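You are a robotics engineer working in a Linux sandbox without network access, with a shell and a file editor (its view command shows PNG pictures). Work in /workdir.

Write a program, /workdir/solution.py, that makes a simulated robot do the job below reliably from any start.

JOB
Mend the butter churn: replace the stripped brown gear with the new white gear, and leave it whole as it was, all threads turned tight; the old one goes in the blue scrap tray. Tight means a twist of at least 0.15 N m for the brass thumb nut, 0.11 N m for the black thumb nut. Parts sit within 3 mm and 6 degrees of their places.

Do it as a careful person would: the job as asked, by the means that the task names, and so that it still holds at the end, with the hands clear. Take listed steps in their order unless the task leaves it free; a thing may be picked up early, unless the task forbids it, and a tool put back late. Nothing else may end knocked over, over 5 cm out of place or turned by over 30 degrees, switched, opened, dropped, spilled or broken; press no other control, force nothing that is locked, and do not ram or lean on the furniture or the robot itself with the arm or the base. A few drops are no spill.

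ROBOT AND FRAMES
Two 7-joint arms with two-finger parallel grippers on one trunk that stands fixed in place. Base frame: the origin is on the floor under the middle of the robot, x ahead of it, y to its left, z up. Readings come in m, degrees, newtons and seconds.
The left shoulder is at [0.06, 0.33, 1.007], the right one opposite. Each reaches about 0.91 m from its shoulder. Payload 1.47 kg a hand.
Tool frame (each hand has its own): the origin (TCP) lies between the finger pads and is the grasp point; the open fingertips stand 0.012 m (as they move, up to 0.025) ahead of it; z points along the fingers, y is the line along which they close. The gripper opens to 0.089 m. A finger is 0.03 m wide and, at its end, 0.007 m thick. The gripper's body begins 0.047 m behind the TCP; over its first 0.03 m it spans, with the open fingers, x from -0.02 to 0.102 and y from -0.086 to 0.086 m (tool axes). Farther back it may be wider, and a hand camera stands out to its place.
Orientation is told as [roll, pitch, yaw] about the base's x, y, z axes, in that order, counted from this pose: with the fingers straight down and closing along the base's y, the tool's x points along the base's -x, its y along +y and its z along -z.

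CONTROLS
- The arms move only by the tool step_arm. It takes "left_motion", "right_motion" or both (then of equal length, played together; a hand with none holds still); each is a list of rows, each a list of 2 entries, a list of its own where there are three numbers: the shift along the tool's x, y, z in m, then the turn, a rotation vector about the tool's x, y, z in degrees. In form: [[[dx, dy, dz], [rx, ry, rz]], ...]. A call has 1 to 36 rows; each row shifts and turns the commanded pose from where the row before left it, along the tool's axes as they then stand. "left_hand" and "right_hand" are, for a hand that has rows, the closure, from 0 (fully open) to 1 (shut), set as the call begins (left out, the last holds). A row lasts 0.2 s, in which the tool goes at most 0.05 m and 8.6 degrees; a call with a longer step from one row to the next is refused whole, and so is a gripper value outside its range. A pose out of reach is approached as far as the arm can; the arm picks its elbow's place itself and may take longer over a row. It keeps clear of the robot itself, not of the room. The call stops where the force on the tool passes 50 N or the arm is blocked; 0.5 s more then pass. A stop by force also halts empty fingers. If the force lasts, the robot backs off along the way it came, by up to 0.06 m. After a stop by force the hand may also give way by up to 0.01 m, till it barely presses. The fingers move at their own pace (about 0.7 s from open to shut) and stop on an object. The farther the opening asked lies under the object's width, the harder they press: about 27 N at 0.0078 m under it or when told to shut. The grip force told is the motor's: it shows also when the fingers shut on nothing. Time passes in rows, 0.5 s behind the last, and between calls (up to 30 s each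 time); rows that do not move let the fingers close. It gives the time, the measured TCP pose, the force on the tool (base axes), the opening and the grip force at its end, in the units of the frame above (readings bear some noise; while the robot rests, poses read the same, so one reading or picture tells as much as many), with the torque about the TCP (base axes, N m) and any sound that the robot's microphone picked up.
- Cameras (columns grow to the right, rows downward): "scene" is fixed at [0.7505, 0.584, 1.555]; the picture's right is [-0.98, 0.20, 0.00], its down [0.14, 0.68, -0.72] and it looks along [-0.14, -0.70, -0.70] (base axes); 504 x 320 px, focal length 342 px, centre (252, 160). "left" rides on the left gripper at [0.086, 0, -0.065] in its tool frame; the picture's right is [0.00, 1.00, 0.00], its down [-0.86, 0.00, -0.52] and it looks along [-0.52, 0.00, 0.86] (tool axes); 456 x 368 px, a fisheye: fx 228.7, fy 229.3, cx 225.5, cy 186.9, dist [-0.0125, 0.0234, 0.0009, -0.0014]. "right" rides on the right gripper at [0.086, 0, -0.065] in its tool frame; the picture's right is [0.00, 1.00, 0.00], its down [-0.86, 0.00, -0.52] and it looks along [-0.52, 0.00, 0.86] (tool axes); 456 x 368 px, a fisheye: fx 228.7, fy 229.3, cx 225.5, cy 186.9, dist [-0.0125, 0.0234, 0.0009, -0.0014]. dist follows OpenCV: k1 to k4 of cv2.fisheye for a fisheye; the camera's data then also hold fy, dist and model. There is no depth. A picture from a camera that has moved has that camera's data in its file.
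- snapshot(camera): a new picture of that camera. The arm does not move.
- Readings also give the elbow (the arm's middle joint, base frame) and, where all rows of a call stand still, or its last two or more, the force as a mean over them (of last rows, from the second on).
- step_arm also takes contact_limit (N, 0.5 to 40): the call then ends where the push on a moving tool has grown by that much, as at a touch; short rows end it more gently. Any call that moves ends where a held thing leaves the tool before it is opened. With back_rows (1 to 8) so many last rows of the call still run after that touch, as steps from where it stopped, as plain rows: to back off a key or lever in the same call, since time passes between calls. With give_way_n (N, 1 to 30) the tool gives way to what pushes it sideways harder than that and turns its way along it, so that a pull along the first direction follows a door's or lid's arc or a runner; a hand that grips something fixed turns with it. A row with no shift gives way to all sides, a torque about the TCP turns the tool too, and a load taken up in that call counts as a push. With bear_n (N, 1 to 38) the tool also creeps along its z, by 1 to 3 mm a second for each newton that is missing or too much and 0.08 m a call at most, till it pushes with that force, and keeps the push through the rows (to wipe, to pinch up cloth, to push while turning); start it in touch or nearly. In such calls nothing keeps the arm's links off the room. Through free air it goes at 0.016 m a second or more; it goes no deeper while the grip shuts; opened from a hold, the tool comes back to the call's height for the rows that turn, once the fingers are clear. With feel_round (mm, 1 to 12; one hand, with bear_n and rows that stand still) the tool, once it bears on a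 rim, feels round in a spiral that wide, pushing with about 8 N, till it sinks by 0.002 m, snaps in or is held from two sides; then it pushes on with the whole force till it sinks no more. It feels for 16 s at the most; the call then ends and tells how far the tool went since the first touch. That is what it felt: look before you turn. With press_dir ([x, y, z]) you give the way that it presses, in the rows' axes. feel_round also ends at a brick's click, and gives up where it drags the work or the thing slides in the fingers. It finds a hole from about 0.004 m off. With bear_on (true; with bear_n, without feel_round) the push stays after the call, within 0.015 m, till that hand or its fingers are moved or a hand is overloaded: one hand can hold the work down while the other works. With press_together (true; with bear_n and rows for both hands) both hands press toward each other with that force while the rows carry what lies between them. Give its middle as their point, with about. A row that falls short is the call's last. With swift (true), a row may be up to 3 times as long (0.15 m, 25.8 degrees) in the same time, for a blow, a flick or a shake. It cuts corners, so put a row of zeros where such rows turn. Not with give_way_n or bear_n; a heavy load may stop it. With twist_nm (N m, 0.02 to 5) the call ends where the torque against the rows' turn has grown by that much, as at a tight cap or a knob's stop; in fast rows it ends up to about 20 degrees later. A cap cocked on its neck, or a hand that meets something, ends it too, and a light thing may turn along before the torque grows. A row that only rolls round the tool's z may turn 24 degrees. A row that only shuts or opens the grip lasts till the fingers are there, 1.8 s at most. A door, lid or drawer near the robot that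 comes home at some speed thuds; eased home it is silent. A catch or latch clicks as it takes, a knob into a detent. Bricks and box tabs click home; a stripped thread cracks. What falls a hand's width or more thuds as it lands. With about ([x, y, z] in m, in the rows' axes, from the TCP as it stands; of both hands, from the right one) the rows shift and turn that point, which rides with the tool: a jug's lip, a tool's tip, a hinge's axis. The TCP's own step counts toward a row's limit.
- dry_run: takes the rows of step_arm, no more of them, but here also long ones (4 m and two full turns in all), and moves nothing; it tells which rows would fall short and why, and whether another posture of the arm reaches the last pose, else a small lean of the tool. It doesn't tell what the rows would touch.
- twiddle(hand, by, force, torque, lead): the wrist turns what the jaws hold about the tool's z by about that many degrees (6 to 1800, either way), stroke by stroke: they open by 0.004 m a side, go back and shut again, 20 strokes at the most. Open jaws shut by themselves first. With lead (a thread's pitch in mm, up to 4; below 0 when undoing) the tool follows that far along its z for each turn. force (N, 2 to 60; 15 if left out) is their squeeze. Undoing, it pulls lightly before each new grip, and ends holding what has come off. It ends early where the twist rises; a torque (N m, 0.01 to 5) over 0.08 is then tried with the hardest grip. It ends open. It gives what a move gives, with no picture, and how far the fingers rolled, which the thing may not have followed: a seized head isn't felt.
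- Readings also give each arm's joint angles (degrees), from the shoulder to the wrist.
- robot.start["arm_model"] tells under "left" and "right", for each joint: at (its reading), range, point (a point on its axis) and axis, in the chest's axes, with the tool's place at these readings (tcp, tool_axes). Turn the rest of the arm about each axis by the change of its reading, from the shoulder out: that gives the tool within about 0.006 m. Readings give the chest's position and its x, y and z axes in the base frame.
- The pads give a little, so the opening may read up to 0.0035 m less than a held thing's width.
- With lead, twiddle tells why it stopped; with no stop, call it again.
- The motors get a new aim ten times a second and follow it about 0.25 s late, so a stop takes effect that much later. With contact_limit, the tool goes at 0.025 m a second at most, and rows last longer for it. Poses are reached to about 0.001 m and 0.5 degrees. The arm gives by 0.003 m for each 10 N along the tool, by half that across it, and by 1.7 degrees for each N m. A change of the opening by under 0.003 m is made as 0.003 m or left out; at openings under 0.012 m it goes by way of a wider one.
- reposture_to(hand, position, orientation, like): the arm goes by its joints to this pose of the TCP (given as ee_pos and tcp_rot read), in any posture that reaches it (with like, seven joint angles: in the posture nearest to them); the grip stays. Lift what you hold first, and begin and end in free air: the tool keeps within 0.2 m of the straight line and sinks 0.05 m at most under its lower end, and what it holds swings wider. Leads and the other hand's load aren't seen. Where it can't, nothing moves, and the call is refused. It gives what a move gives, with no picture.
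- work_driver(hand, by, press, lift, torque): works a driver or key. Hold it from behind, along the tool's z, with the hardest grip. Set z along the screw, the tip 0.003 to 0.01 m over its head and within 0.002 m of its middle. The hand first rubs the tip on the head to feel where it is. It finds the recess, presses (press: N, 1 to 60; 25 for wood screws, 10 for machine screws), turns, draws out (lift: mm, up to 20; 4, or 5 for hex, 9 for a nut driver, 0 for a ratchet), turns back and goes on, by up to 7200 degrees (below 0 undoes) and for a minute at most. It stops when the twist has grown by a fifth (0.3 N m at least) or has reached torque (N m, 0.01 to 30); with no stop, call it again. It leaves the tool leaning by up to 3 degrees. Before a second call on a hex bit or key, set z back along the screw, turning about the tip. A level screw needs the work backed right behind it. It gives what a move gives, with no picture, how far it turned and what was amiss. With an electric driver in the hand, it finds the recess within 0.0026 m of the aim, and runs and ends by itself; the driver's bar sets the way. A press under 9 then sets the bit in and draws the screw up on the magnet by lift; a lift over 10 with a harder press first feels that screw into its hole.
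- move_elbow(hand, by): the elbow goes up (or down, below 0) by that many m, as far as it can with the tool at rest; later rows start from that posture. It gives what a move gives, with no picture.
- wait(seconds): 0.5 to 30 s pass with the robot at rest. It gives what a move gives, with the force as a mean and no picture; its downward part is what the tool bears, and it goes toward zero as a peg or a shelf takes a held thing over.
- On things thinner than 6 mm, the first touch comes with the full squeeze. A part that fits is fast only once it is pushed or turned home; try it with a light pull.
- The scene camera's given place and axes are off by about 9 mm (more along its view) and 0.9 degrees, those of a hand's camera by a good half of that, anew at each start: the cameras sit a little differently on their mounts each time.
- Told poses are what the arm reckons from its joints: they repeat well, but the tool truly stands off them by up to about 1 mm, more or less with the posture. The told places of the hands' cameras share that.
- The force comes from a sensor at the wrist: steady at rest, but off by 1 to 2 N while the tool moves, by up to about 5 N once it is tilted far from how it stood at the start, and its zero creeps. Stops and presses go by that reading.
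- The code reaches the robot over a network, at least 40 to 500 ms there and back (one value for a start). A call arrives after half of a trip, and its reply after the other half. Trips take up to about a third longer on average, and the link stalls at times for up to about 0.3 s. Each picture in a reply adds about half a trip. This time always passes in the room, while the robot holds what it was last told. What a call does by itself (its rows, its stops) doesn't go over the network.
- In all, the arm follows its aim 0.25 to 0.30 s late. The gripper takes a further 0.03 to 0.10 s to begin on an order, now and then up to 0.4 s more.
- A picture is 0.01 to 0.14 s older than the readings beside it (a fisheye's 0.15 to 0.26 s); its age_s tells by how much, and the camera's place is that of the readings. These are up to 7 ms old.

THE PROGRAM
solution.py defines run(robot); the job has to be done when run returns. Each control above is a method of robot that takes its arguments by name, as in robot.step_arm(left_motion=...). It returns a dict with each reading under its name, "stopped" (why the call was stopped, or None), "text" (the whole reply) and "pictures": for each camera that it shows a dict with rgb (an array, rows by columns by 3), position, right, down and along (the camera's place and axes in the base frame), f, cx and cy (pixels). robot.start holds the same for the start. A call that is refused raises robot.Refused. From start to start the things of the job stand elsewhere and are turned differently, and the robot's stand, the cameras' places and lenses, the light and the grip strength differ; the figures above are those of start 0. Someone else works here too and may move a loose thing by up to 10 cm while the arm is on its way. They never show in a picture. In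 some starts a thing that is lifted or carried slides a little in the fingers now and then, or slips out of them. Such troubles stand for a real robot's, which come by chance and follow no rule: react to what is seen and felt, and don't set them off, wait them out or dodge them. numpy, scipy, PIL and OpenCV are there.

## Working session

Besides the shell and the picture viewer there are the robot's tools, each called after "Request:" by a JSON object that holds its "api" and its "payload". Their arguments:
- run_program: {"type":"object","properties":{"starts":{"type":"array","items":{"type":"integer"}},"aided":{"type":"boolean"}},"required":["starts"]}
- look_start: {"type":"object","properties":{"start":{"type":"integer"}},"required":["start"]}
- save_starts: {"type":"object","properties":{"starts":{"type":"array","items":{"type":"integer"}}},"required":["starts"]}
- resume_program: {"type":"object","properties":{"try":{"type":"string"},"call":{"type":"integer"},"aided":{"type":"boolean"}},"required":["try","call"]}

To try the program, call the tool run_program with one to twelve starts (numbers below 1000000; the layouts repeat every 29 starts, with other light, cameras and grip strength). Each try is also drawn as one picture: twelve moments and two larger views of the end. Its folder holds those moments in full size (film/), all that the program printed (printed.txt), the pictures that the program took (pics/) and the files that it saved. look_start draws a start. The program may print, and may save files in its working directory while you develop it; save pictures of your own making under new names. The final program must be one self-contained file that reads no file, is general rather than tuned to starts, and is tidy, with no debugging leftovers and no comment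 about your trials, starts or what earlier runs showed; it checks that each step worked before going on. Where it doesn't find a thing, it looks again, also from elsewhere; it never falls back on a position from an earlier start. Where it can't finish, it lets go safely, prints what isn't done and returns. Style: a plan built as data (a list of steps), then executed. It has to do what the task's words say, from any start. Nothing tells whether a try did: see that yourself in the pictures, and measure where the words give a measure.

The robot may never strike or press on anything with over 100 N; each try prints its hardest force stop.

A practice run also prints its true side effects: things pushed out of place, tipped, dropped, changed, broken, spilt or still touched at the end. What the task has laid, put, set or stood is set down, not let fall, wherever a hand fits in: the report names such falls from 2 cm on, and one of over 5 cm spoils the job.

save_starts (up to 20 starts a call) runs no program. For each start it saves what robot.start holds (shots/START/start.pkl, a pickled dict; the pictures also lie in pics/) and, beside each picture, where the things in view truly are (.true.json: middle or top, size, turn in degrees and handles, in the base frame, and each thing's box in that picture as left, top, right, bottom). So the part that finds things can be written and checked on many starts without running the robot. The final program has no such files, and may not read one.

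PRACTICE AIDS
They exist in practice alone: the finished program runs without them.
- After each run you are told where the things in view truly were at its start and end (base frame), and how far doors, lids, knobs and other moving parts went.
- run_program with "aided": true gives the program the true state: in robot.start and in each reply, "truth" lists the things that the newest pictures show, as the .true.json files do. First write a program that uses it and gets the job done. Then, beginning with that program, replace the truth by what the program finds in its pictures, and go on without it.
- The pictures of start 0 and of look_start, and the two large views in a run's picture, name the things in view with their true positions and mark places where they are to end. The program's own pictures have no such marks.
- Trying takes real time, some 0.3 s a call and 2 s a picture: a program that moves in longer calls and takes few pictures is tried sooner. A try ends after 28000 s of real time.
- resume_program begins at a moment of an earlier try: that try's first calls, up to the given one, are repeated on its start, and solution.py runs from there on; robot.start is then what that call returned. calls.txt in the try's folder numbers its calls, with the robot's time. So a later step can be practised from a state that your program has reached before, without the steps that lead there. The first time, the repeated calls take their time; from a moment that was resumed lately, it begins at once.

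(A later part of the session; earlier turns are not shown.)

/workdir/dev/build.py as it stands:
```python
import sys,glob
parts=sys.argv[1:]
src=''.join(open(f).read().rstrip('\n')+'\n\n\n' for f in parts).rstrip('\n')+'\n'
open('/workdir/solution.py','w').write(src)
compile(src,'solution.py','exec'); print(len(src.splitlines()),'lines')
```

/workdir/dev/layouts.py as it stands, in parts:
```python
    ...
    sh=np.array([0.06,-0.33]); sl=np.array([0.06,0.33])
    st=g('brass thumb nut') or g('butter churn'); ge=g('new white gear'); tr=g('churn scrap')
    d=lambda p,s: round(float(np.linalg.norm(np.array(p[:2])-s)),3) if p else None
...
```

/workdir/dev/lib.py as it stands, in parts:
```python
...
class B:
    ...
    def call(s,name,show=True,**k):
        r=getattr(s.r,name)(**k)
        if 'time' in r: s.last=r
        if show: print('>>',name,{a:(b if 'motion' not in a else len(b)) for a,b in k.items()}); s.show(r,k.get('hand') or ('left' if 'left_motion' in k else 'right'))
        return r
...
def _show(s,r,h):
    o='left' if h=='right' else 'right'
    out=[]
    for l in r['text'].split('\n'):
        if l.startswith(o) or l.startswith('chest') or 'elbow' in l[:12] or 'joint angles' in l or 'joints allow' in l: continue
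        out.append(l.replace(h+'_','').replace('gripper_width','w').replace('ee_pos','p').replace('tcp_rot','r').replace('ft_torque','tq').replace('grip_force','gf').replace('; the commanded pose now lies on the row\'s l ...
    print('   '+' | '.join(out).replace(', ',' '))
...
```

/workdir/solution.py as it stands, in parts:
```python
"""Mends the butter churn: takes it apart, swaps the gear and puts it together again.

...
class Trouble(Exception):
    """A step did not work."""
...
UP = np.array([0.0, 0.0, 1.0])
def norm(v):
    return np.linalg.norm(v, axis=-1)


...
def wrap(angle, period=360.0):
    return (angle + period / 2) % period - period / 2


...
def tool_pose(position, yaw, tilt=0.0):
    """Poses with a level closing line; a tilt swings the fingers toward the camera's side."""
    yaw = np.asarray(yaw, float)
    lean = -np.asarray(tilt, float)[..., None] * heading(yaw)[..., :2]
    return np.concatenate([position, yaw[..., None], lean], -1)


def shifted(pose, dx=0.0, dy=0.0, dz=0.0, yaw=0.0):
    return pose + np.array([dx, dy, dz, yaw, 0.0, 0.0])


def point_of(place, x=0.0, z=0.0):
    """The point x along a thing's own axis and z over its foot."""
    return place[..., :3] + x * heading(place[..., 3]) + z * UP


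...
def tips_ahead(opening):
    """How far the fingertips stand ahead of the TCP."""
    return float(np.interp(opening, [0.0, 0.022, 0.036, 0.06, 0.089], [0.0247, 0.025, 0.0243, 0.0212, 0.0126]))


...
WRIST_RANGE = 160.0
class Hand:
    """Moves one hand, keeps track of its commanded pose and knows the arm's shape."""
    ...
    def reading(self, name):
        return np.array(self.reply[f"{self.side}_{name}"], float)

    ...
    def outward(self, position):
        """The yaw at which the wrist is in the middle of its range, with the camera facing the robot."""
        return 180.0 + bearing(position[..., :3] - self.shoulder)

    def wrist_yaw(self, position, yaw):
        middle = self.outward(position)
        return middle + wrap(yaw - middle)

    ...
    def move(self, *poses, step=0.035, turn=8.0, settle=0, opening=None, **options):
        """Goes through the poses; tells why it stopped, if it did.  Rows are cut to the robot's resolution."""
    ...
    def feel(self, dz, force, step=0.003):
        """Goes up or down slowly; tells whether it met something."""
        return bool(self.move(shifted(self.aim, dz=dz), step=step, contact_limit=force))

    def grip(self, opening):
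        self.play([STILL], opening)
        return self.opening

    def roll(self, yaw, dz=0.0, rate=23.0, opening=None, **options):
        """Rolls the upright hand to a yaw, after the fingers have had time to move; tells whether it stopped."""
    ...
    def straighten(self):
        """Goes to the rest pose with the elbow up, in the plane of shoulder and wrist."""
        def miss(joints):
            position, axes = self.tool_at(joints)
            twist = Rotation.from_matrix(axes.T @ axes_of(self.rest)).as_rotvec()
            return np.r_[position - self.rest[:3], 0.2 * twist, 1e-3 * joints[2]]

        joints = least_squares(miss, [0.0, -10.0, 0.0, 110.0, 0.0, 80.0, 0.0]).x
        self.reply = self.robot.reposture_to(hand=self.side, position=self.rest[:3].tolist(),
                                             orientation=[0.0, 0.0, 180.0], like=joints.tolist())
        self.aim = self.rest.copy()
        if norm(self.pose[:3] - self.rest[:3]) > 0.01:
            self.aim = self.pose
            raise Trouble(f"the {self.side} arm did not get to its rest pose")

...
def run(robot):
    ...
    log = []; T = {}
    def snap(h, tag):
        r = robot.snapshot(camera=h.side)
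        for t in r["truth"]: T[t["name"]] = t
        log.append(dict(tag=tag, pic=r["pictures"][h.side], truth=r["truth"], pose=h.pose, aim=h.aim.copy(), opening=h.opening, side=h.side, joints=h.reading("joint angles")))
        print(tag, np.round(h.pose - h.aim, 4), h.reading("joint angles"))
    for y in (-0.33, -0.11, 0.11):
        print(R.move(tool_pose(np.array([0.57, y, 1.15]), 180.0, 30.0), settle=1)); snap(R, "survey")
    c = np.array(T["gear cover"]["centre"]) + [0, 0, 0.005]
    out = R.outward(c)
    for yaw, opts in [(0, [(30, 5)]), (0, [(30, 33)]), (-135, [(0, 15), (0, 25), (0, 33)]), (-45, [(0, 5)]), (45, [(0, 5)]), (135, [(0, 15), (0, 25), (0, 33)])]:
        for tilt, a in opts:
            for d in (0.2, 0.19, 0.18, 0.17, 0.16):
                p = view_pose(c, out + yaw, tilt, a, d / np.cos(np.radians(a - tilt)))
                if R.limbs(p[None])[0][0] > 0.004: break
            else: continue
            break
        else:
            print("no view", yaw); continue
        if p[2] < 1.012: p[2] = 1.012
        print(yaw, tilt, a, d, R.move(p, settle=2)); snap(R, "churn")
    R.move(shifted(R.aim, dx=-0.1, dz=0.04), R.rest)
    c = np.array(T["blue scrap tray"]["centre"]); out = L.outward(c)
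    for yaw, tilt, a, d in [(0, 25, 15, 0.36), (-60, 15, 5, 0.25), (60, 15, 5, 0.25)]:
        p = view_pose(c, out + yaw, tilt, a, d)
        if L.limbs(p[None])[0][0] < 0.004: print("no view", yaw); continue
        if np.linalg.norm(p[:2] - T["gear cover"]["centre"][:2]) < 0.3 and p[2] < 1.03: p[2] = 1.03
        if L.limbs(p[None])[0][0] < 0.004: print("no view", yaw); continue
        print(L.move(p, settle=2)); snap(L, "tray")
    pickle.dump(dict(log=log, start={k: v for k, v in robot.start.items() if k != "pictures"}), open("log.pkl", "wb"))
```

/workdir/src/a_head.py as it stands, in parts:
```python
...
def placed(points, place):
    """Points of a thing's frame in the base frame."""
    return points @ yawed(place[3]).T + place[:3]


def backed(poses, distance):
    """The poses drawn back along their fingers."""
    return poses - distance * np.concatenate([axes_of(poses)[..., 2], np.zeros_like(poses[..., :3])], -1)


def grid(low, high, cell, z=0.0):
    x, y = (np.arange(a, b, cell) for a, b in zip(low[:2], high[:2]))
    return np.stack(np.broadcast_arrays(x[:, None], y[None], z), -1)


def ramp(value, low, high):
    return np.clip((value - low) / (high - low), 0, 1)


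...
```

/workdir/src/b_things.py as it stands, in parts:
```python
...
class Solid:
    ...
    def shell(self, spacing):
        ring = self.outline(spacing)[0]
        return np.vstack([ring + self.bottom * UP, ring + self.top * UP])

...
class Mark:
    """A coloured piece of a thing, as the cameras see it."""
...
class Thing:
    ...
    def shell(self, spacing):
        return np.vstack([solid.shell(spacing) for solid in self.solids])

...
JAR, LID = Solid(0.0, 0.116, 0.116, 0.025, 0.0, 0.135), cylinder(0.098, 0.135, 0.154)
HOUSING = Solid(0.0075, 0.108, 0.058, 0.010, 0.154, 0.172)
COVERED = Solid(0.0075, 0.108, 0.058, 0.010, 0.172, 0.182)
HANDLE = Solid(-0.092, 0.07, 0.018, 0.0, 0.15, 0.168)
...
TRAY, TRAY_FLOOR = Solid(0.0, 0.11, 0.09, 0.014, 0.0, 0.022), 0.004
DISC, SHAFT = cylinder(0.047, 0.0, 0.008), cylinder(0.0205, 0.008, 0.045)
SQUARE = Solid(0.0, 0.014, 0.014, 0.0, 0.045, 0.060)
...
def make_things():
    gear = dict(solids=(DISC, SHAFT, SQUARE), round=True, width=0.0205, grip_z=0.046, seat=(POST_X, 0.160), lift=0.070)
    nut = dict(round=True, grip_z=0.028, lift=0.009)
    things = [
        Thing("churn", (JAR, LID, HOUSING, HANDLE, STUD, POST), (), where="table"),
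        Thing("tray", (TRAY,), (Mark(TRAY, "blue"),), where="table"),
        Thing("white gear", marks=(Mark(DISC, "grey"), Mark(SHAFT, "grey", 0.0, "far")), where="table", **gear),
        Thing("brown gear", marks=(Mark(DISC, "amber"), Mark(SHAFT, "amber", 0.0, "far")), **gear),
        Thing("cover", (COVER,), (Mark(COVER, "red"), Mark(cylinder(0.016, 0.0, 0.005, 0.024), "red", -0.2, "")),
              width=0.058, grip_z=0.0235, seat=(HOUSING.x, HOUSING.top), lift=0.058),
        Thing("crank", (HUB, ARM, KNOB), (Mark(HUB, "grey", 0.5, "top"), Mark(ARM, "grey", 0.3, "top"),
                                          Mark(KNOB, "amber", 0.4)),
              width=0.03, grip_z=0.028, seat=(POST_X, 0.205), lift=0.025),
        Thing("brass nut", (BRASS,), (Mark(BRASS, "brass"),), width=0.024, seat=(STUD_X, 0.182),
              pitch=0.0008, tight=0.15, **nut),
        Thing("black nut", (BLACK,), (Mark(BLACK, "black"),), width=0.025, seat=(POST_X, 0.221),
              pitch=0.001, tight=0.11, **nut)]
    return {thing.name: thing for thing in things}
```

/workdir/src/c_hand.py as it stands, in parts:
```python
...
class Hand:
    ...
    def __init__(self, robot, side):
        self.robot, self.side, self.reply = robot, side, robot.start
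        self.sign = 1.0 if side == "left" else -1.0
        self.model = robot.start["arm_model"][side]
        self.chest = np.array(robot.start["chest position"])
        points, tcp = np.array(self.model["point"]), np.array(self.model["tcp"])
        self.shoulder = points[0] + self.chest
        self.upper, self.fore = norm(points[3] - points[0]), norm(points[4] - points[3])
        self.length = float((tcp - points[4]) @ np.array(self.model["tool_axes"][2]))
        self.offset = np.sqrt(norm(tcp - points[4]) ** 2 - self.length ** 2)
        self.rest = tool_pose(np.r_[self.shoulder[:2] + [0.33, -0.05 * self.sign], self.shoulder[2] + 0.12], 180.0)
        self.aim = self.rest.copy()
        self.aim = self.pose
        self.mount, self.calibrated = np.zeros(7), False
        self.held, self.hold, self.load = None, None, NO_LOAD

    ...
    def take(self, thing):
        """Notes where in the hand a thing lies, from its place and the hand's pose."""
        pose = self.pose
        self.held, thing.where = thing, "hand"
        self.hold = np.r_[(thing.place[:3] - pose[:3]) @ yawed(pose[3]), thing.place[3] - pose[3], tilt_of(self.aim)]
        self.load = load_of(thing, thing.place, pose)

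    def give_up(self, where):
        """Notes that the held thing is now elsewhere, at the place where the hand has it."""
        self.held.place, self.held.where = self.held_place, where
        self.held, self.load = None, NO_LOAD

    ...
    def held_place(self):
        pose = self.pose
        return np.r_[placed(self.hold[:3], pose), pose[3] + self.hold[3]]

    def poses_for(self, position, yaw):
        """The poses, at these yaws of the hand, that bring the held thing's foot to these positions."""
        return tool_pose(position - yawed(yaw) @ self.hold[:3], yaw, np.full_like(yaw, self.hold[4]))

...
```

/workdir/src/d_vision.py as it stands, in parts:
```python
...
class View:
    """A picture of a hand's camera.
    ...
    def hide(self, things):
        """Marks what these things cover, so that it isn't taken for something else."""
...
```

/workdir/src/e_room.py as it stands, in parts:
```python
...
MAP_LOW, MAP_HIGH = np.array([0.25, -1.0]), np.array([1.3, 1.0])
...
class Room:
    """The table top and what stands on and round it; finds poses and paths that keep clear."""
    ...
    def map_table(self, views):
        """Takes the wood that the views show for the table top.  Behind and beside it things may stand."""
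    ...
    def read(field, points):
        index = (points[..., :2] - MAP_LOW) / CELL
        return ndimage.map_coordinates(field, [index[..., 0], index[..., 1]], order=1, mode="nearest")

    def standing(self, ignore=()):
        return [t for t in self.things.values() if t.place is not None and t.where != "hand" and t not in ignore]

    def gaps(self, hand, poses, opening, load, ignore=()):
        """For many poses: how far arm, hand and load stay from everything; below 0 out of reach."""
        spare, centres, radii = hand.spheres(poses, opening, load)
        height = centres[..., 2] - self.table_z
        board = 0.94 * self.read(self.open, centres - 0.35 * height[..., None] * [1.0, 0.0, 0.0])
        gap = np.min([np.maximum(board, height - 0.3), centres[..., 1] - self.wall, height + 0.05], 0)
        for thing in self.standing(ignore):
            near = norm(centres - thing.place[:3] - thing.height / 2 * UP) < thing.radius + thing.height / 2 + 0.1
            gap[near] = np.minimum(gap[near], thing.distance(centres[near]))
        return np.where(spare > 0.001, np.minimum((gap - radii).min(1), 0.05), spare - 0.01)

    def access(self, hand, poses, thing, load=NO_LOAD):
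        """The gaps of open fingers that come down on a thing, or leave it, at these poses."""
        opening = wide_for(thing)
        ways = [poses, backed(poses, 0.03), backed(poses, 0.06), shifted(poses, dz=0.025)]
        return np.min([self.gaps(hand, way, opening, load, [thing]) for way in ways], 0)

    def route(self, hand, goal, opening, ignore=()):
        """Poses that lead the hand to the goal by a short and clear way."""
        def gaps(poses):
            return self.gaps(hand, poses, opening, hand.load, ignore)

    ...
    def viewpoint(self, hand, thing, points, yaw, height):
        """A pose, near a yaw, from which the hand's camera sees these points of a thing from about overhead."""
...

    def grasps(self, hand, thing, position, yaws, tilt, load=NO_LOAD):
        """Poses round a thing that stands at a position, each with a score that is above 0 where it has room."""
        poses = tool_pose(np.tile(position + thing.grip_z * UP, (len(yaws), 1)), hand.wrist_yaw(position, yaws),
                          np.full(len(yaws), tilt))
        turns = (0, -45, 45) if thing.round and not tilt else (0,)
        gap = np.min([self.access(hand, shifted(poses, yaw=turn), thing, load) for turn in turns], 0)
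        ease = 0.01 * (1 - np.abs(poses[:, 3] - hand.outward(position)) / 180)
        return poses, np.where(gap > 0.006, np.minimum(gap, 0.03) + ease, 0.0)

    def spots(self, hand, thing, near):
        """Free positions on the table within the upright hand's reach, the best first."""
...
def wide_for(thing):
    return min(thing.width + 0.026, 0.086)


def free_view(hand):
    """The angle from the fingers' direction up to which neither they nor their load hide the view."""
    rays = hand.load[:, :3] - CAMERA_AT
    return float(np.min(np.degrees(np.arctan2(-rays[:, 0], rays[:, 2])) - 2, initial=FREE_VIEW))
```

```bash
cd /workdir && sed -i 's/0.108, 0.058, 0.010,/0.108, 0.058, 0.011,/' src/b_things.py && cat > src/f_eyes.py <<'E'
# ---------------------------------------------------------------- finding the things

SURVEY = [(0.57, -0.33, 30.0), (0.57, -0.11, 30.0), (0.57, 0.11, 30.0),     # x, y and tilt of the right hand
          (0.68, 0.02, 40.0), (0.70, -0.18, 40.0), (0.70, -0.34, 40.0), (0.48, -0.2, 30.0)]
SEEN = 0.42             # the least score of a thing that is there


class Scout:
    """Moves the hands through free air and keeps the things' places up to date."""

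    def __init__(self, robot):
        self.robot, self.things = robot, make_things()
        self.churn, self.tray = self.things["churn"], self.things["tray"]
        self.cover, self.crank = self.things["cover"], self.things["crank"]
        self.left, self.right = Hand(robot, "left"), Hand(robot, "right")
        self.room = Room(self.things)
        self.crank_turn = 0.0

    def check(self, hand, stopped=None):
        thing = hand.held
        if thing and abs(hand.opening - thing.width) > 0.005:
            hand.give_up("table")
            thing.place[2] = self.room.table_z
            raise Trouble(f"the {thing.name} has slipped out of the {hand.side} hand")
        if stopped:
            raise Trouble(f"the {hand.side} hand was stopped: {stopped}")

    def go(self, hand, goal, opening=None, ignore=(), settle=0):
        other = self.left if hand is self.right else self.right
        if norm(other.aim[:3] - other.rest[:3]) > 0.01:
            self.check(other, other.move(*self.room.route(other, other.rest, other.opening)))
        path = self.room.route(hand, goal, max(hand.opening, opening or 0.0), ignore)
        self.check(hand, hand.move(*path, opening=opening, settle=settle))

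    def snap(self, hand):
        return View(self.robot.snapshot(camera=hand.side)["pictures"][hand.side], hand.mount, free_view(hand))

    def marks(self, thing):
        if thing is not self.churn:
            return thing.marks
        return Mark(COVERED if self.cover.where == "churn" else HOUSING, "red", 0.9, "far"), Mark(HANDLE, "amber", 0.3, "")

    def seat_of(self, thing):
        turn = self.crank_turn if thing is self.crank else 0.0
        return np.r_[point_of(self.churn.place, *thing.seat), self.churn.place[3] + turn]

    def note(self, thing, place):
        """Notes a thing's place, and that of what it carries."""
        for other in self.things.values():
            if thing is self.tray and other.where == "tray":
                other.place[:2] += place[:2] - thing.place[:2]
        thing.place = place
        for other in self.things.values():
            if thing is self.churn and other.where == "churn":
                other.place = self.seat_of(other)

    def spot(self, thing, views, cells):
        """Looks for a thing on the table in these views; gives its place, or None."""
        carried = [t for t in self.things.values() if t.where == thing.name]
        for view in views:
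            view.hide([] if thing is self.churn else self.room.standing([thing, *carried]))
        allowed = True if self.room.inland is None else self.room.read(self.room.inland, cells) > 0
        yaws = [0.0] if thing.round else np.arange(0.0, 180.0 if thing is self.tray else 360.0, 7.5)
        score, place = search(views, self.marks(thing), cells, yaws, allowed)
        return place if score > SEEN else None

    def overview(self, index):
        x, y, tilt = SURVEY[index]
        pose = tool_pose(np.array([x, y, self.right.shoulder[2] + 0.14]), 180.0, tilt)
        if self.room.inland is None:
            self.check(self.right, self.right.move(pose, settle=1))
        else:
            self.go(self.right, pose, settle=1)
        return self.snap(self.right)

    def survey(self):
        """Looks over the table for its height and extent, the churn, the tray and the new gear."""
        views = [self.overview(index) for index in range(3)]

        def agreement(z):
            blue = np.sort([view.plan("blue", grid(MAP_LOW, MAP_HIGH, 0.01, z)) for view in views], 0)
            return blue[-2].sum() / (blue[-1].sum() + 10)

        self.room.table_z = max(np.arange(0.5, 0.95, 0.01), key=agreement) - TRAY.top / 2
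        self.find(self.churn, views)
        place, _ = fit(views, self.marks(self.churn), self.churn.place, free=(0, 1, 2, 3), spans=(8, 5, 3, 2))
        self.room.table_z = place[2]
        self.note(self.churn, place)
        self.find(self.tray, views)
        self.room.map_table(views)
        self.find(self.things["white gear"], views)

    def find(self, thing, views=()):
        """Searches the whole table, in the given views and then from more and more viewpoints."""
        views = list(views)
        for index in range(len(views), len(SURVEY) + 1):
            place = self.spot(thing, views, self.room.cells()) if len(views) > 1 else None
            if place is not None:
                return self.note(thing, place)
            views += [self.overview(index)] if index < len(SURVEY) else []
        raise Trouble(f"the {thing.name} is nowhere to be seen")

    def locate(self, hand, thing, yaw=None, height=0.19):
        """Takes a close look at a thing, till it is seen where it was last noted; gives that view."""
        marks = self.marks(thing)
        for _ in range(4):
            points = placed(np.vstack([mark.solid.shell(0.012) for mark in marks if mark.edge]), thing.place)
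            wanted = hand.outward(thing.place) if yaw is None else yaw
            self.go(hand, self.room.viewpoint(hand, thing, points, wanted, height), settle=1)
            view = self.snap(hand)
            place = self.spot(thing, [view], grid(thing.place - 0.19, thing.place + 0.19, 0.002, self.room.table_z))
            if place is None:
                self.find(thing)
                continue
            moved = norm(place[:2] - thing.place[:2])
            place, share = fit([view], marks, place, free=(0, 1) if thing.round else (0, 1, 3))
            self.note(thing, place)
            if moved < 0.02 and share > 0.3:
                return view
        raise Trouble(f"the {thing.name} can't be made out")

    def calibrate(self, hand, thing, free=(0, 1, 3)):
        """Finds how the hand's camera sits on its mount, from several views of one thing."""
        views, places = [], []
        for turn, height in ((0, 0.3), (-80, 0.19), (0, 0.17), (80, 0.19)):
            views.append(self.locate(hand, thing, hand.outward(thing.place) + turn, height))
            places.append(thing.place[:2])
        place, share = fit(views, self.marks(thing), thing.place, free, (16, 10, 6, 3, 1.5, 1.5), calibrate=True)
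        if share < 0.55 or np.ptp(places, axis=0).max() > 0.03:
            hand.mount[:] = 0
            raise Trouble(f"the views of the {thing.name} don't agree")
        self.note(thing, place)
        hand.calibrated = True
        return views
E
cat > src/g_job.py <<'E'
# ---------------------------------------------------------------- the job

TILTS = (0.0, 15.0, 24.0, 31.0, 38.0, 45.0)
ALL_ROUND = np.arange(0.0, 360.0, 15.0)


class Job(Scout):
    """The steps of the repair.  Each can be begun again after trouble, from the state that the things are in."""

    def get_ready(self):
        for hand in (self.left, self.right):
            hand.straighten()

    def take_measure(self):
        """Calibrates the right camera on the churn, and feels the churn's height."""
        nut = self.things["black nut"]
        views = self.calibrate(self.right, self.churn, free=(0, 1, 2, 3))
        place = self.churn.place + [0, 0, self.feel_top(nut, 0.012), 0]
        self.room.table_z = place[2]
        self.note(self.churn, fit(views, self.marks(self.churn), place, spans=(3, 1.5, 1.5), calibrate=True)[0])

    def feel_top(self, nut, doubt):
        """Touches a nut on the churn with the shut fingertips; tells how far it is above its seat."""
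        hand = self.right
        top = point_of(self.seat_of(nut), z=nut.height + tips_ahead(0.0))
        self.go(hand, tool_pose(top + doubt * UP, hand.wrist_yaw(top, hand.aim[3])), opening=0.0, ignore=[nut], settle=1)
        before = hand.reading("force")[2]
        if not hand.feel(-2 * doubt, 2.5, step=0.0015):
            hand.move(shifted(hand.aim, dz=2 * doubt))
            raise Trouble(f"the {nut.name} isn't felt")
        above = hand.pose[2] - top[2]
        hand.move(shifted(hand.aim, dz=0.008))
        return above

    # ------------------------------------------------------------ on the table

    def grasp(self, hand, thing, position, tilt, yaws=ALL_ROUND, load=NO_LOAD):
        """The best pose round a thing that stands at a position, or None."""
        poses, scores = self.room.grasps(hand, thing, position, np.asarray(yaws, float), tilt, load)
        return poses[np.argmax(scores)] if scores.max() > 0 else None

    def seize(self, hand, thing):
        hand.grip(0.0)
        if abs(hand.opening - thing.width) > 0.003:
            self.release(hand, thing)
            raise Trouble(f"the {hand.side} hand has missed the {thing.name}")

    def release(self, hand, thing, back=0.03):
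        hand.grip(wide_for(thing))
        self.check(hand, hand.move(backed(hand.aim, back)))

    def come_down(self, hand, thing, pose, distance):
        """Brings the open fingers round a thing."""
        self.go(hand, backed(pose, distance), opening=wide_for(thing), settle=1)
        if hand.move(pose, step=0.005, contact_limit=5, settle=1):
            hand.move(backed(hand.aim, distance))
            raise Trouble(f"something is in the way of the fingers at the {thing.name}")

    def pick(self, hand, thing, tilt=0.0):
        def plan():
            yaws = ALL_ROUND if thing.round else thing.place[3] + self.turns_for(thing)
            pose = next((p for p in (self.grasp(hand, thing, thing.place[:3], tilt, part) for part in (yaws[:1], yaws)
                                     if part is yaws or not thing.round) if p is not None), None)
            if pose is None:
                raise Trouble(f"the {hand.side} hand can't get at the {thing.name}")
            return pose

        self.locate(hand, thing, plan()[3], 0.16)
        pose = plan()
        centring = 45.0 * (thing.round and not tilt)
        self.come_down(hand, thing, shifted(pose, yaw=centring), min(thing.height, 0.04) + 0.015)
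        self.seize(hand, thing)
        if centring:
            hand.roll(pose[3] - centring, opening=thing.width + 0.012)
            self.seize(hand, thing)
            thing.place[:2] = hand.pose[:2]
        hand.take(thing)
        hand.hold[1] = 0.0
        self.check(hand, hand.move(shifted(hand.aim, dz=0.025), step=0.0125))

    def turns_for(self, thing):
        """The hand's yaws against a thing's own with which the wrist can have it on the churn."""
        seat = self.seat_of(thing)
        return np.array([turn for turn in (0.0, 180.0)
                         if abs(wrap(seat[3] + turn - self.right.outward(seat))) <= WRIST_RANGE + 8])

    def put(self, hand, position, yaw, where="table"):
        """Sets the held thing down by touch."""
        thing, hover = hand.held, 0.033 if where == "tray" else 0.025
        pose = hand.poses_for(position, np.array(yaw))
        self.go(hand, shifted(pose, dz=hover))
        touched = hand.feel(-hover - 0.008, 3, step=0.004)
        self.check(hand)
        if not touched or hand.held_place[2] > position[2] + 0.008:
            hand.move(shifted(pose, dz=hover))
            raise Trouble(f"the {thing.name} doesn't come to rest where it should")
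        hand.give_up(where)
        thing.place[2] = position[2]
        self.release(hand, thing, min(thing.height, 0.04) + 0.015)

    def lay_aside(self, hand):
        """Sets what the hand holds on a free spot to the churn's right, from where it can be taken again."""
        thing, tilt = hand.held, hand.hold[4]
        near = self.churn.place + [-0.03, -0.17, 0, 0] if hand is self.right else hand.aim
        for spot in self.room.spots(hand, thing, near)[:150]:
            pose = self.grasp(hand, thing, spot, tilt, load=hand.load)
            if pose is not None:
                return self.put(hand, spot, pose[3])
        raise Trouble(f"there is no room for the {thing.name}")

    def relay_for(self, gear, end):
        """A spot where the upright right hand can have a gear, with a hand and tilt that reach it and the end."""
        ways = [(self.room.grasps(hand, gear, end, ALL_ROUND, tilt)[1].max(), hand, tilt)
                for tilt in TILTS for hand in (self.right, self.left)]
        ways.sort(key=lambda way: 0.3 * way[2] + 4 * (not way[1].calibrated) - 1000 * way[0])
        ways = [way[1:] for way in ways if way[0] > 0][:4]
        for spot in self.room.spots(self.right, gear, end)[:240:2] if ways else []:
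            if self.grasp(self.right, gear, spot, 0.0) is not None:
                for hand, tilt in ways:
                    if self.grasp(hand, gear, spot, tilt) is not None:
                        return spot, hand, tilt
        raise Trouble(f"the {gear.name} can't be brought where it has to go")

    def ready(self, hand):
        if not hand.calibrated:
            self.calibrate(hand, self.tray)

    def fetch(self, name):
        """Moves a gear to where the right hand can take it upright, unless it stands there."""
        gear = self.things[name]
        if self.grasp(self.right, gear, gear.place[:3], 0.0) is None:
            spot, hand, tilt = self.relay_for(gear, gear.place[:3])
            self.ready(hand)
            self.pick(hand, gear, tilt)
            self.put(hand, spot, self.grasp(hand, gear, spot, tilt)[3])

    def scrap(self, name):
        """Takes a gear off the churn and stands it in the tray, by way of the table where the tray is far."""
        gear, hand = self.things[name], self.right
        if gear.where == "churn":
            self.take_off(gear)
        if gear.where == "hand" and self.tray_pose(hand, gear, 0.0) is None:
            spot = self.relay_for(gear, self.tray_floor())[0]
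            self.put(hand, spot, self.grasp(hand, gear, spot, 0.0)[3])
        if gear.where == "table":
            hand, tilt = self.carrier(gear)
            self.ready(hand)
            self.pick(hand, gear, tilt)
        self.locate(hand, self.tray, height=0.22)
        pose = self.tray_pose(hand, gear, hand.hold[4])
        if pose is None:
            raise Trouble("the tray is out of reach")
        self.put(hand, self.tray_floor(), pose[3], "tray")

    def tray_floor(self):
        return point_of(self.tray.place, z=TRAY_FLOOR)

    def tray_pose(self, hand, gear, tilt):
        return self.grasp(hand, gear, self.tray_floor(), tilt)

    def carrier(self, gear):
        """The hand and tilt with the most room both at a gear and at the tray."""
        def merit(way):
            room = min(self.room.grasps(way[0], gear, end, ALL_ROUND, way[1])[1].max()
                       for end in (gear.place[:3], self.tray_floor()))
            return 1000 * room - 0.3 * way[1] - 4 * (not way[0].calibrated) - 100 * (room <= 0)

        return max(product((self.right, self.left), TILTS), key=merit)

    # ------------------------------------------------------------ on the churn

    def seat_pose(self, thing, yaw):
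        position = point_of(self.seat_of(thing), z=thing.grip_z)
        return tool_pose(position, self.right.wrist_yaw(position, yaw))

    def remove(self, name):
        thing = self.things[name]
        if thing.where == "churn":
            self.take_off(thing)
        if thing.where == "hand":
            self.lay_aside(self.right)

    def take_off(self, thing):
        hand = self.right
        view = self.locate(hand, self.churn)
        if thing is self.crank:
            self.read_crank(view)
        seat = self.seat_of(thing)
        if thing.round:
            yaw = hand.outward(seat) - WRIST_RANGE * bool(thing.pitch)
        else:
            yaw = seat[3] + self.turns_for(thing)[0]
        self.come_down(hand, thing, self.seat_pose(thing, yaw), min(thing.height, 0.035) + 0.004)
        self.seize(hand, thing)
        if thing.pitch:
            self.unscrew(thing)
        thing.place[2] = hand.pose[2] - thing.grip_z
        hand.take(thing)
        start = hand.aim
        stuck = hand.feel(seat[2] + thing.lift + 0.007 - thing.place[2], 8, step=0.005)
        self.check(hand)
        if stuck:
            hand.move(start, step=0.005, contact_limit=8)
            hand.give_up("churn")
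            self.release(hand, thing)
            raise Trouble(f"the {thing.name} doesn't come off")

    def read_crank(self, view):
        """Notes which way the crank points on the churn."""
        seat = self.seat_of(self.crank)
        cells = grid(seat - 0.1, seat + 0.1, 0.002, seat[2])
        score, place = search([view], self.crank.marks, cells, np.arange(0.0, 360.0, 5.0), norm(cells - seat[:3]) < 0.002)
        place, _ = fit([view], self.crank.marks, np.r_[seat[:3], place[3]], free=(3,))
        self.crank_turn = wrap(place[3] - self.churn.place[3])
        self.note(self.churn, self.churn.place)

    def on_thread(self):
        """Tugs lightly at the nut in the hand."""
        hand, start = self.right, self.right.aim
        fast = hand.feel(0.0025, 2.5, step=0.0005)
        hand.move(start)
        return fast

    def unscrew(self, nut):
        hand = self.right
        middle = hand.outward(hand.aim)
        for stroke in range(16):
            hand.roll(middle + WRIST_RANGE, dz=nut.pitch * 2 * WRIST_RANGE / 360)
            if stroke >= 4 and not self.on_thread():
                return
            hand.roll(middle - WRIST_RANGE, opening=nut.width + 0.012)
            self.seize(hand, nut)
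        self.release(hand, nut)
        raise Trouble(f"the {nut.name} doesn't come off its thread")

    def install(self, name):
        thing, hand = self.things[name], self.right
        if thing is self.crank:
            self.square_gear()
        self.fetch(name) if thing.solids[0] is DISC else None
        self.pick(hand, thing)
        self.insert(thing)
        hand.give_up("churn")
        self.note(self.churn, self.churn.place)
        if thing.pitch:
            self.screw_down(thing)
        self.release(hand, thing, min(thing.height, 0.035) + 0.004)

    def insert(self, thing):
        """Lowers the held thing into its seat.  Where it stands on an edge, the likeliest other place is tried."""
        hand, seat = self.right, self.seat_of(thing)
        yaw = hand.outward(seat) if thing.round else seat[3] - hand.hold[3]
        self.locate(hand, self.churn, yaw + 45.0 * bool(thing.pitch))
        seat = self.seat_of(thing)
        yaw = hand.outward(seat) + WRIST_RANGE * bool(thing.pitch) if thing.round else seat[3] - hand.hold[3]
        home = hand.poses_for(seat[:3], hand.wrist_yaw(seat, yaw))
        self.go(hand, shifted(home, dz=thing.lift + 0.007))
        depth, force, play = (thing.lift - 0.0025, 3, 0.0006) if thing.pitch else (0.002, 9, 0.001)
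        offsets = grid([-0.004] * 2, [0.0041] * 2, 0.0001)[..., :2]
        belief, offset = np.exp(-0.5 * (norm(offsets) / 0.0012) ** 2), np.zeros(2)
        for _ in range(24 if thing.pitch else 8):
            self.check(hand, hand.move(shifted(home, *offset, dz=thing.lift + 0.003), settle=2))
            tried = hand.pose[:2] - home[:2]
            hand.feel(-thing.lift - 0.003 - 0.003, force, step=0.002 if thing.pitch else 0.004)
            self.check(hand)
            if hand.pose[2] - home[2] < depth:
                return
            hand.move(shifted(home, *offset, dz=thing.lift + 0.003), step=0.01)
            belief *= 0.05 + ramp(norm(offsets - tried), 0.7 * play, 1.4 * play)
            chance = ndimage.gaussian_filter(belief, 0.6 * play / 0.0001)
            offset = offsets[np.unravel_index(np.argmax(chance), chance.shape)]
        hand.move(shifted(home, dz=thing.lift + 0.007))
        raise Trouble(f"the {thing.name} doesn't go on")

    def square_gear(self):
        """Turns the gear's square so that its flats lie along the churn, as the crank's will."""
        hand, gear = self.right, self.things["white gear"]
        self.locate(hand, self.churn)
        seat = self.seat_of(gear)
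        yaw = hand.outward(seat) + wrap(seat[3] - hand.outward(seat), 90.0)
        pose = tool_pose(point_of(seat, z=SQUARE.bottom + 0.002 + tips_ahead(SQUARE.width)), yaw)
        self.come_down(hand, gear, pose, 0.03)
        if hand.grip(0.0) > SQUARE.width + 0.0015:
            hand.roll(yaw + 40, opening=0.032)
            hand.grip(0.0)
            hand.roll(yaw, rate=10)
        flat = abs(hand.opening - SQUARE.width) < 0.0015
        self.release(hand, gear)
        if not flat:
            raise Trouble("the fingers don't find the flats of the gear")

    def screw_down(self, nut):
        hand = self.right
        axis, middle, turns = hand.aim[:2].copy(), hand.outward(hand.aim), 0.0
        for stroke in range(14):
            start = hand.aim[3]
            if stroke < 2:
                seated = hand.roll(middle - WRIST_RANGE, bear_n=4, twist_nm=0.08)
            else:
                seated = hand.roll(middle - WRIST_RANGE, dz=-nut.pitch * 2 * WRIST_RANGE / 360, twist_nm=0.07)
            turns += (start - hand.aim[3]) / 360
            print("stroke", stroke, seated, round(turns, 2), hand.pose.round(4), hand.reading("force"), hand.reading("ft_torque"))
            if seated and turns > 4:
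                break
            hand.move(np.r_[axis, hand.aim[2:4], 0.0, 0.0], opening=nut.width + 0.012, settle=2)
            hand.roll(middle + WRIST_RANGE)
            self.seize(hand, nut)
        self.tighten(nut)

    def tighten(self, nut):
        hand = self.right
        pose = np.r_[hand.aim[:2], self.seat_of(nut)[2] + nut.grip_z, hand.outward(hand.aim) + 60, 0.0, 0.0]
        hand.grip(nut.width + 0.012)
        hand.roll(pose[3])
        hand.move(pose, settle=1)
        self.seize(hand, nut)
        for _ in range(12):
            hand.roll(hand.aim[3] - 6, rate=2)
            print("twist", hand.pose[3].round(1), hand.reading("ft_torque"), hand.opening)

    def clear_hands(self):
        self.go(self.right, self.right.rest)
E
cat > src/h_run.py <<'E'
PLAN = [
    ("straighten the arms", Job.get_ready),
    ("survey the table", Job.survey),
    ("measure the churn", Job.take_measure),
    ("take off the black nut", Job.remove, "black nut"),
    ("take off the crank", Job.remove, "crank"),
    ("take off the brass nut", Job.remove, "brass nut"),
    ("take off the cover", Job.remove, "cover"),
    ("put the brown gear in the tray", Job.scrap, "brown gear"),
    ("fit the white gear", Job.install, "white gear"),
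    ("fit the cover", Job.install, "cover"),
    ("screw on the brass nut", Job.install, "brass nut"),
    ("fit the crank", Job.install, "crank"),
    ("screw on the black nut", Job.install, "black nut"),
    ("take the hands away", Job.clear_hands)]
ATTEMPTS = 1


def run(robot):
    job = Job(robot)
    for number, (title, step, *arguments) in enumerate(PLAN):
        for _ in range(ATTEMPTS):
            try:
                step(job, *arguments)
                break
            except (Trouble, robot.Refused) as trouble:
                print(f"Trouble at '{title}': {trouble}")
        else:
            print("Not done:", "; ".join(entry[0] for entry in PLAN[number:]))
            return
    print("The churn is mended.")
E
cat > dev/logtail.py <<'E'
# ---- development only: logging
import pickle, sys, time, traceback, builtins, copy
_LOG, _TXT = [], open("trace.txt", "w")
_say = builtins.print
def print(*a):
    _TXT.write(" ".join(map(str, a)) + "\n"); _TXT.flush()
    if str(a[0]).startswith(("Trouble", "Not done", "The churn", "!")): _say(*a)
np.set_printoptions(precision=4, suppress=True, linewidth=220)
_NAMES = {"white gear": "new white gear", "brown gear": "stripped brown gear", "cover": "gear cover", "crank": "churn crank", "brass nut": "brass thumb nut", "black nut": "black thumb nut", "tray": "blue scrap tray", "churn": "butter churn"}
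_JOB = []
class _Spy:
    def __init__(self, robot): self._r, self.start, self.Refused, self.n, self.t = robot, robot.start, robot.Refused, 0, 0
    def __getattr__(self, name):
        def call(**k):
            r = getattr(self._r, name)(**k); self.n += 1
            side = k.get("hand") or ("left" if "left_motion" in k else "right")
            who = [f.name for f in traceback.extract_stack()[:-1] if f.filename.endswith("solution.py") and not f.name.startswith(("_", "<", "run", "play"))]
            if "time" in r:
                self.t = r["time"]; g = lambda n: np.array(r.get(f"{side}_{n}", []))
                opts = {a: b for a, b in k.items() if "motion" not in a and a not in ("like", "position", "orientation")}
                rows = len(k.get(side + "_motion", []))
                extra = [l for l in r["text"].split("\n") if "sound" in l or "heard" in l]
                print(f"#{self.n} t{self.t:.0f} {side[0]} {'>'.join(who[-3:])} {rows}r {opts} p{g('ee_pos')} r{g('tcp_rot')} F{g('force')} T{g('ft_torque')} w{g('gripper_width')} j3 {g('joint angles')[2]}", (r["stopped"] or "")[:70], *extra)
            else:
                job = _JOB[0]; hand = getattr(job, k["camera"])
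                _LOG.append(dict(n=self.n, who=who, side=hand.side, pic=r["pictures"][hand.side], truth=r.get("truth") or [], pose=hand.pose, opening=hand.opening, mount=hand.mount.copy(), held=hand.held and hand.held.name, hold=copy.copy(hand.hold), free=free_view(hand), table_z=job.room.table_z,
                                 things={n: (t.where, copy.copy(t.place)) for n, t in job.things.items()}))
                print(f"#{self.n} snap {len(_LOG) - 1} {'>'.join(who[-4:])}", *[f"[{t['name'].split()[-2][:5]}{t['name'].split()[-1][:1]} {t['centre']} {t['yaw']:.0f} {t['tilt']}]".replace(", ", " ") for t in _LOG[-1]["truth"] if "centre" in t])
            return r
        return call
_note = Scout.note
def _noting(self, thing, place):
    if place is not thing.place: print("   note", thing.name, place)
    return _note(self, thing, place)
Scout.note = _noting
_search, _fit = search, fit
def search(*a, **k):
    r = _search(*a, **k); print("   search", round(float(r[0]), 2), r[1]); return r
def fit(*a, **k):
    r = _fit(*a, **k); print("   fit", round(r[1], 2), r[0], a[0][0].mount if k.get("calibrate") else ""); return r
_init = Scout.__init__
def _initing(self, robot): _JOB.append(self); _init(self, robot)
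Scout.__init__ = _initing
_run = run
def run(robot):
    spy = _Spy(robot)
    try:
        _run(spy)
    finally:
        job = _JOB[0]
        pickle.dump(dict(log=_LOG, start={k: v for k, v in robot.start.items() if k != "pictures"}), open("log.pkl", "wb"))
E
python3 - <<'E'
s=open('/workdir/src/e_room.py').read()
s=s.replace('''        ways = [poses, backed(poses, 0.03), backed(poses, 0.06), shifted(poses, dz=0.025)]
        return np.min([self.gaps(hand, way, opening, load, [thing]) for way in ways], 0)
''','''        ways = np.vstack([poses, backed(poses, 0.03), backed(poses, 0.06), shifted(poses, dz=0.03)])
        return self.gaps(hand, ways, opening, load, [thing]).reshape(4, -1).min(0)
''')
s=s.replace('''        gap = np.min([self.access(hand, shifted(poses, yaw=turn), thing, load) for turn in turns], 0)
''','''        gap = np.min([self.access(hand, shifted(poses, yaw=turn), thing, load) for turn in turns], 0)
''')
s=s.replace('''        for thing in self.standing(ignore):
            near''','''        for thing in self.standing(ignore):
            near''')
s=s.replace('''        opening = wide_for(thing)
        ways''','''        opening, tray = wide_for(thing), self.things["tray"]
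        ignore = [thing, tray] if norm(poses[0, :2] - tray.place[:2]) < 0.01 else [thing]
        ways''').replace("opening, load, [thing]).reshape","opening, load, ignore).reshape")
open('/workdir/src/e_room.py','w').write(s)
E
cat > dev/short.py <<'E'
PLAN = PLAN[:3]
E
python3 dev/build.py src/*.py dev/logtail.py dev/short.py
```

```text
1298 lines
```

Request:
{"api": "run_program", "payload": {"starts": [29], "aided": true}}

```text
start 29: the program ran to its end; ended at 43 s after 19 calls; force stops 0; side effects: none; picture: runs/019_start29/film.png
truly, at the start (base frame, m): butter churn middle [0.626, -0.189, 0.855], turned -106.0 degrees; new white gear middle [0.843, 0.022, 0.77], turned 73.0 degrees; gear cover middle [0.615, -0.227, 0.917], turned -106.0 degrees; churn crank middle [0.6, -0.281, 0.963], turned -106.0 degrees; brass thumb nut middle [0.626, -0.19, 0.929], turned -106.0 degrees; black thumb nut middle [0.609, -0.251, 0.969], turned -106.0 degrees; stripped brown gear middle [0.609, -0.251, 0.93], turned -106.0 degrees; churn scrap top [0.619, 0.16, 0.744], turned -95.0 degrees; blue scrap tray middle [0.619, 0.16, 0.751], turned -95.0 degrees
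truly, at the end (base frame, m): butter churn middle [0.626, -0.189, 0.855], turned -106.0 degrees; new white gear middle [0.843, 0.022, 0.77], turned 73.0 degrees; gear cover middle [0.615, -0.227, 0.917], turned -106.0 degrees; churn crank middle [0.6, -0.281, 0.964], turned -106.0 degrees; brass thumb nut middle [0.626, -0.19, 0.929], turned -106.0 degrees; black thumb nut middle [0.609, -0.251, 0.969], turned -106.0 degrees; stripped brown gear middle [0.609, -0.251, 0.93], turned -106.0 degrees; churn scrap top [0.619, 0.16, 0.744], turned -95.0 degrees
The churn is mended.
```

```bash
cd /workdir; cut -c1-250 runs/019*/trace.txt
```

```text
#1 t4 l get_ready>straighten 0r {'hand': 'left'} p[0.3904 0.2799 1.1273] r[  0.2   0.2 179.8] F[-0.1 -0.7 -0.1] T[ 0.11 -0.01  0.01] w0.0887 j3 0.6 
#2 t8 r get_ready>straighten 0r {'hand': 'right'} p[ 0.3905 -0.2799  1.1271] r[ -0.1   0.  179.8] F[-0.2  0.1 -0.1] T[-0.02 -0.02  0.  ] w0.0887 j3 -0.6 
#3 t10 r survey>overview>move 7r {} p[ 0.5697 -0.3302  1.1471] r[   0.1   29.8 -180. ] F[-0.1  0.1 -0.2] T[-0.01 -0.04 -0.02] w0.0887 j3 -5.8 
#4 snap 0 survey>overview>snap [buttec [0.626 -0.189 0.855] -106 0] [whiteg [0.843 0.022 0.77] 73 0] [gearc [0.615 -0.227 0.917] -106 0] [churnc [0.6 -0.281 0.963] -106 3] [thumbn [0.626 -0.19 0.929] -106 0] [thumbn [0.609 -0.251 0.969] -106 0] [brow
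#5 t13 r survey>overview>move 8r {} p[ 0.5704 -0.1097  1.1467] r[   0.1   29.9 -179.9] F[0.2 0.2 0. ] T[-0.01  0.02 -0.01] w0.0887 j3 14.1 
#6 snap 1 survey>overview>snap [buttec [0.626 -0.189 0.855] -106 0] [whiteg [0.843 0.022 0.77] 73 0] [gearc [0.615 -0.227 0.917] -106 0] [churnc [0.6 -0.281 0.963] -106 3] [thumbn [0.626 -0.19 0.929] -106 0] [thumbn [0.609 -0.251 0.969] -106 0] [brow
#7 t16 r survey>overview>move 8r {} p[0.5698 0.1101 1.1468] r[   0.1   29.9 -179.9] F[-0.1  0.2  0.1] T[-0.03 -0.01 -0.01] w0.0887 j3 22.2 
#8 snap 2 survey>overview>snap [buttec [0.626 -0.189 0.855] -106 0] [whiteg [0.843 0.022 0.77] 73 0] [gearc [0.615 -0.227 0.917] -106 0] [churnc [0.6 -0.281 0.963] -106 3] [thumbn [0.626 -0.19 0.929] -106 0] [thumbn [0.609 -0.251 0.969] -106 0] [brow
   search 0.91 [  0.615  -0.22    0.739 255.   ]
   note churn [  0.615  -0.22    0.739 255.   ]
   fit 0.86 [  0.6161  -0.2235   0.7335 253.918 ] 
   note churn [  0.6161  -0.2235   0.7335 253.918 ]
   search 0.95 [ 0.62    0.155   0.7335 82.5   ]
   note tray [ 0.62    0.155   0.7335 82.5   ]
   search 0.87 [0.845  0.02   0.7335 0.    ]
   note white gear [0.845  0.02   0.7335 0.    ]
#9 t23 r locate>go>move 14r {} p[ 0.529  -0.2461  1.1455] r[  -0.1    0.  -169.1] F[0.  0.1 0. ] T[-0.01  0.    0.  ] w0.0887 j3 10.0 
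#10 snap 3 take_measure>calibrate>locate>snap [buttec [0.626 -0.189 0.855] -106 0] [whiteg [0.843 0.022 0.77] 73 0] [gearc [0.615 -0.227 0.917] -106 0] [churnc [0.6 -0.281 0.963] -106 3] [thumbn [0.626 -0.19 0.929] -106 0] [thumbn [0.609 -0.251 0.969
   search 0.87 [  0.6161  -0.2235   0.7335 255.    ]
   fit 0.95 [  0.6147  -0.2243   0.7335 253.8913] 
   note churn [  0.6147  -0.2243   0.7335 253.8913]
#11 t27 r locate>go>move 14r {} p[ 0.5894 -0.1698  1.0353] r[ -0.1  -0.2 110.8] F[0.  0.  0.1] T[ 0.   -0.01  0.  ] w0.0887 j3 8.7 
#12 snap 4 take_measure>calibrate>locate>snap [buttec [0.626 -0.189 0.855] -106 0] [whiteg [0.843 0.022 0.77] 73 0] [gearc [0.615 -0.227 0.917] -106 0] [churnc [0.6 -0.281 0.963] -106 3] [thumbn [0.626 -0.19 0.929] -106 0] [thumbn [0.609 -0.251 0.969
   search 0.79 [  0.6127  -0.2203   0.7335 255.    ]
   fit 0.89 [  0.6116  -0.2186   0.7335 253.7893] 
   note churn [  0.6116  -0.2186   0.7335 253.7893]
#13 t32 r locate>go>move 14r {} p[ 0.5453 -0.2383  1.0155] r[   0.     0.1 -168.6] F[-0.1  0.2  0.1] T[-0.03 -0.01  0.  ] w0.0887 j3 10.5 
#14 snap 5 take_measure>calibrate>locate>snap [buttec [0.626 -0.189 0.855] -106 0] [whiteg [0.843 0.022 0.77] 73 0] [gearc [0.615 -0.227 0.917] -106 0] [churnc [0.6 -0.281 0.963] -106 3] [thumbn [0.626 -0.19 0.929] -106 0] [thumbn [0.609 -0.251 0.969
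   search 0.85 [  0.6156  -0.2246   0.7335 255.    ]
   fit 0.88 [  0.6143  -0.2244   0.7335 253.8113] 
   note churn [  0.6143  -0.2244   0.7335 253.8113]
#15 t36 r locate>go>move 13r {} p[ 0.6131 -0.2976  1.0352] r[  0.    0.1 -89.1] F[-0.1  0.   0. ] T[ 0.   -0.02  0.  ] w0.0887 j3 11.9 
#16 snap 6 take_measure>calibrate>locate>snap [buttec [0.626 -0.189 0.855] -106 0] [whiteg [0.843 0.022 0.77] 73 0] [gearc [0.615 -0.227 0.917] -106 0] [churnc [0.6 -0.281 0.963] -106 3] [thumbn [0.626 -0.19 0.929] -106 0] [thumbn [0.609 -0.251 0.969
   search 0.68 [  0.6203  -0.2224   0.7335 255.    ]
   fit 0.9 [  0.621   -0.2226   0.7335 253.787 ] 
   note churn [  0.621   -0.2226   0.7335 253.787 ]
   fit 0.91 [  0.6166  -0.2198   0.7321 254.2629] [-0.0046 -0.0045  0.0006 -0.1696  0.3271 -0.3293  0.0946]
   note churn [  0.6166  -0.2198   0.7321 254.2629]
#17 t39 r feel_top>go>move 5r {'right_hand': 1.0} p[ 0.6085 -0.2503  1.0062] r[  0.    0.  -89.1] F[-0.2  0.1 -0.1] T[-0.02 -0.04  0.  ] w0.0 j3 13.6 
#18 t41 r feel_top>feel>move 17r {'contact_limit': 2.5} p[ 0.6083 -0.2503  1.001 ] r[  0.    0.  -89.1] F[-0.3 -0.1  0.8] T[0. 0. 0.] w0.0 j3 13.6 stopped in row 6 (right hand): the force on the tool changed by as muc
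#19 t42 r take_measure>feel_top>move 1r {} p[ 0.6078 -0.2505  1.0093] r[  0.    0.1 -89.1] F[-0.3  0.1  0.1] T[-0.02 -0.04  0.  ] w0.0 j3 13.6 
   fit 0.91 [  0.6165  -0.2198   0.7393 254.3336] [-0.0047 -0.0008 -0.0056 -0.1757  0.3701 -0.3868  0.0975]
   note churn [  0.6165  -0.2198   0.7393 254.3336]
The churn is mended.
```

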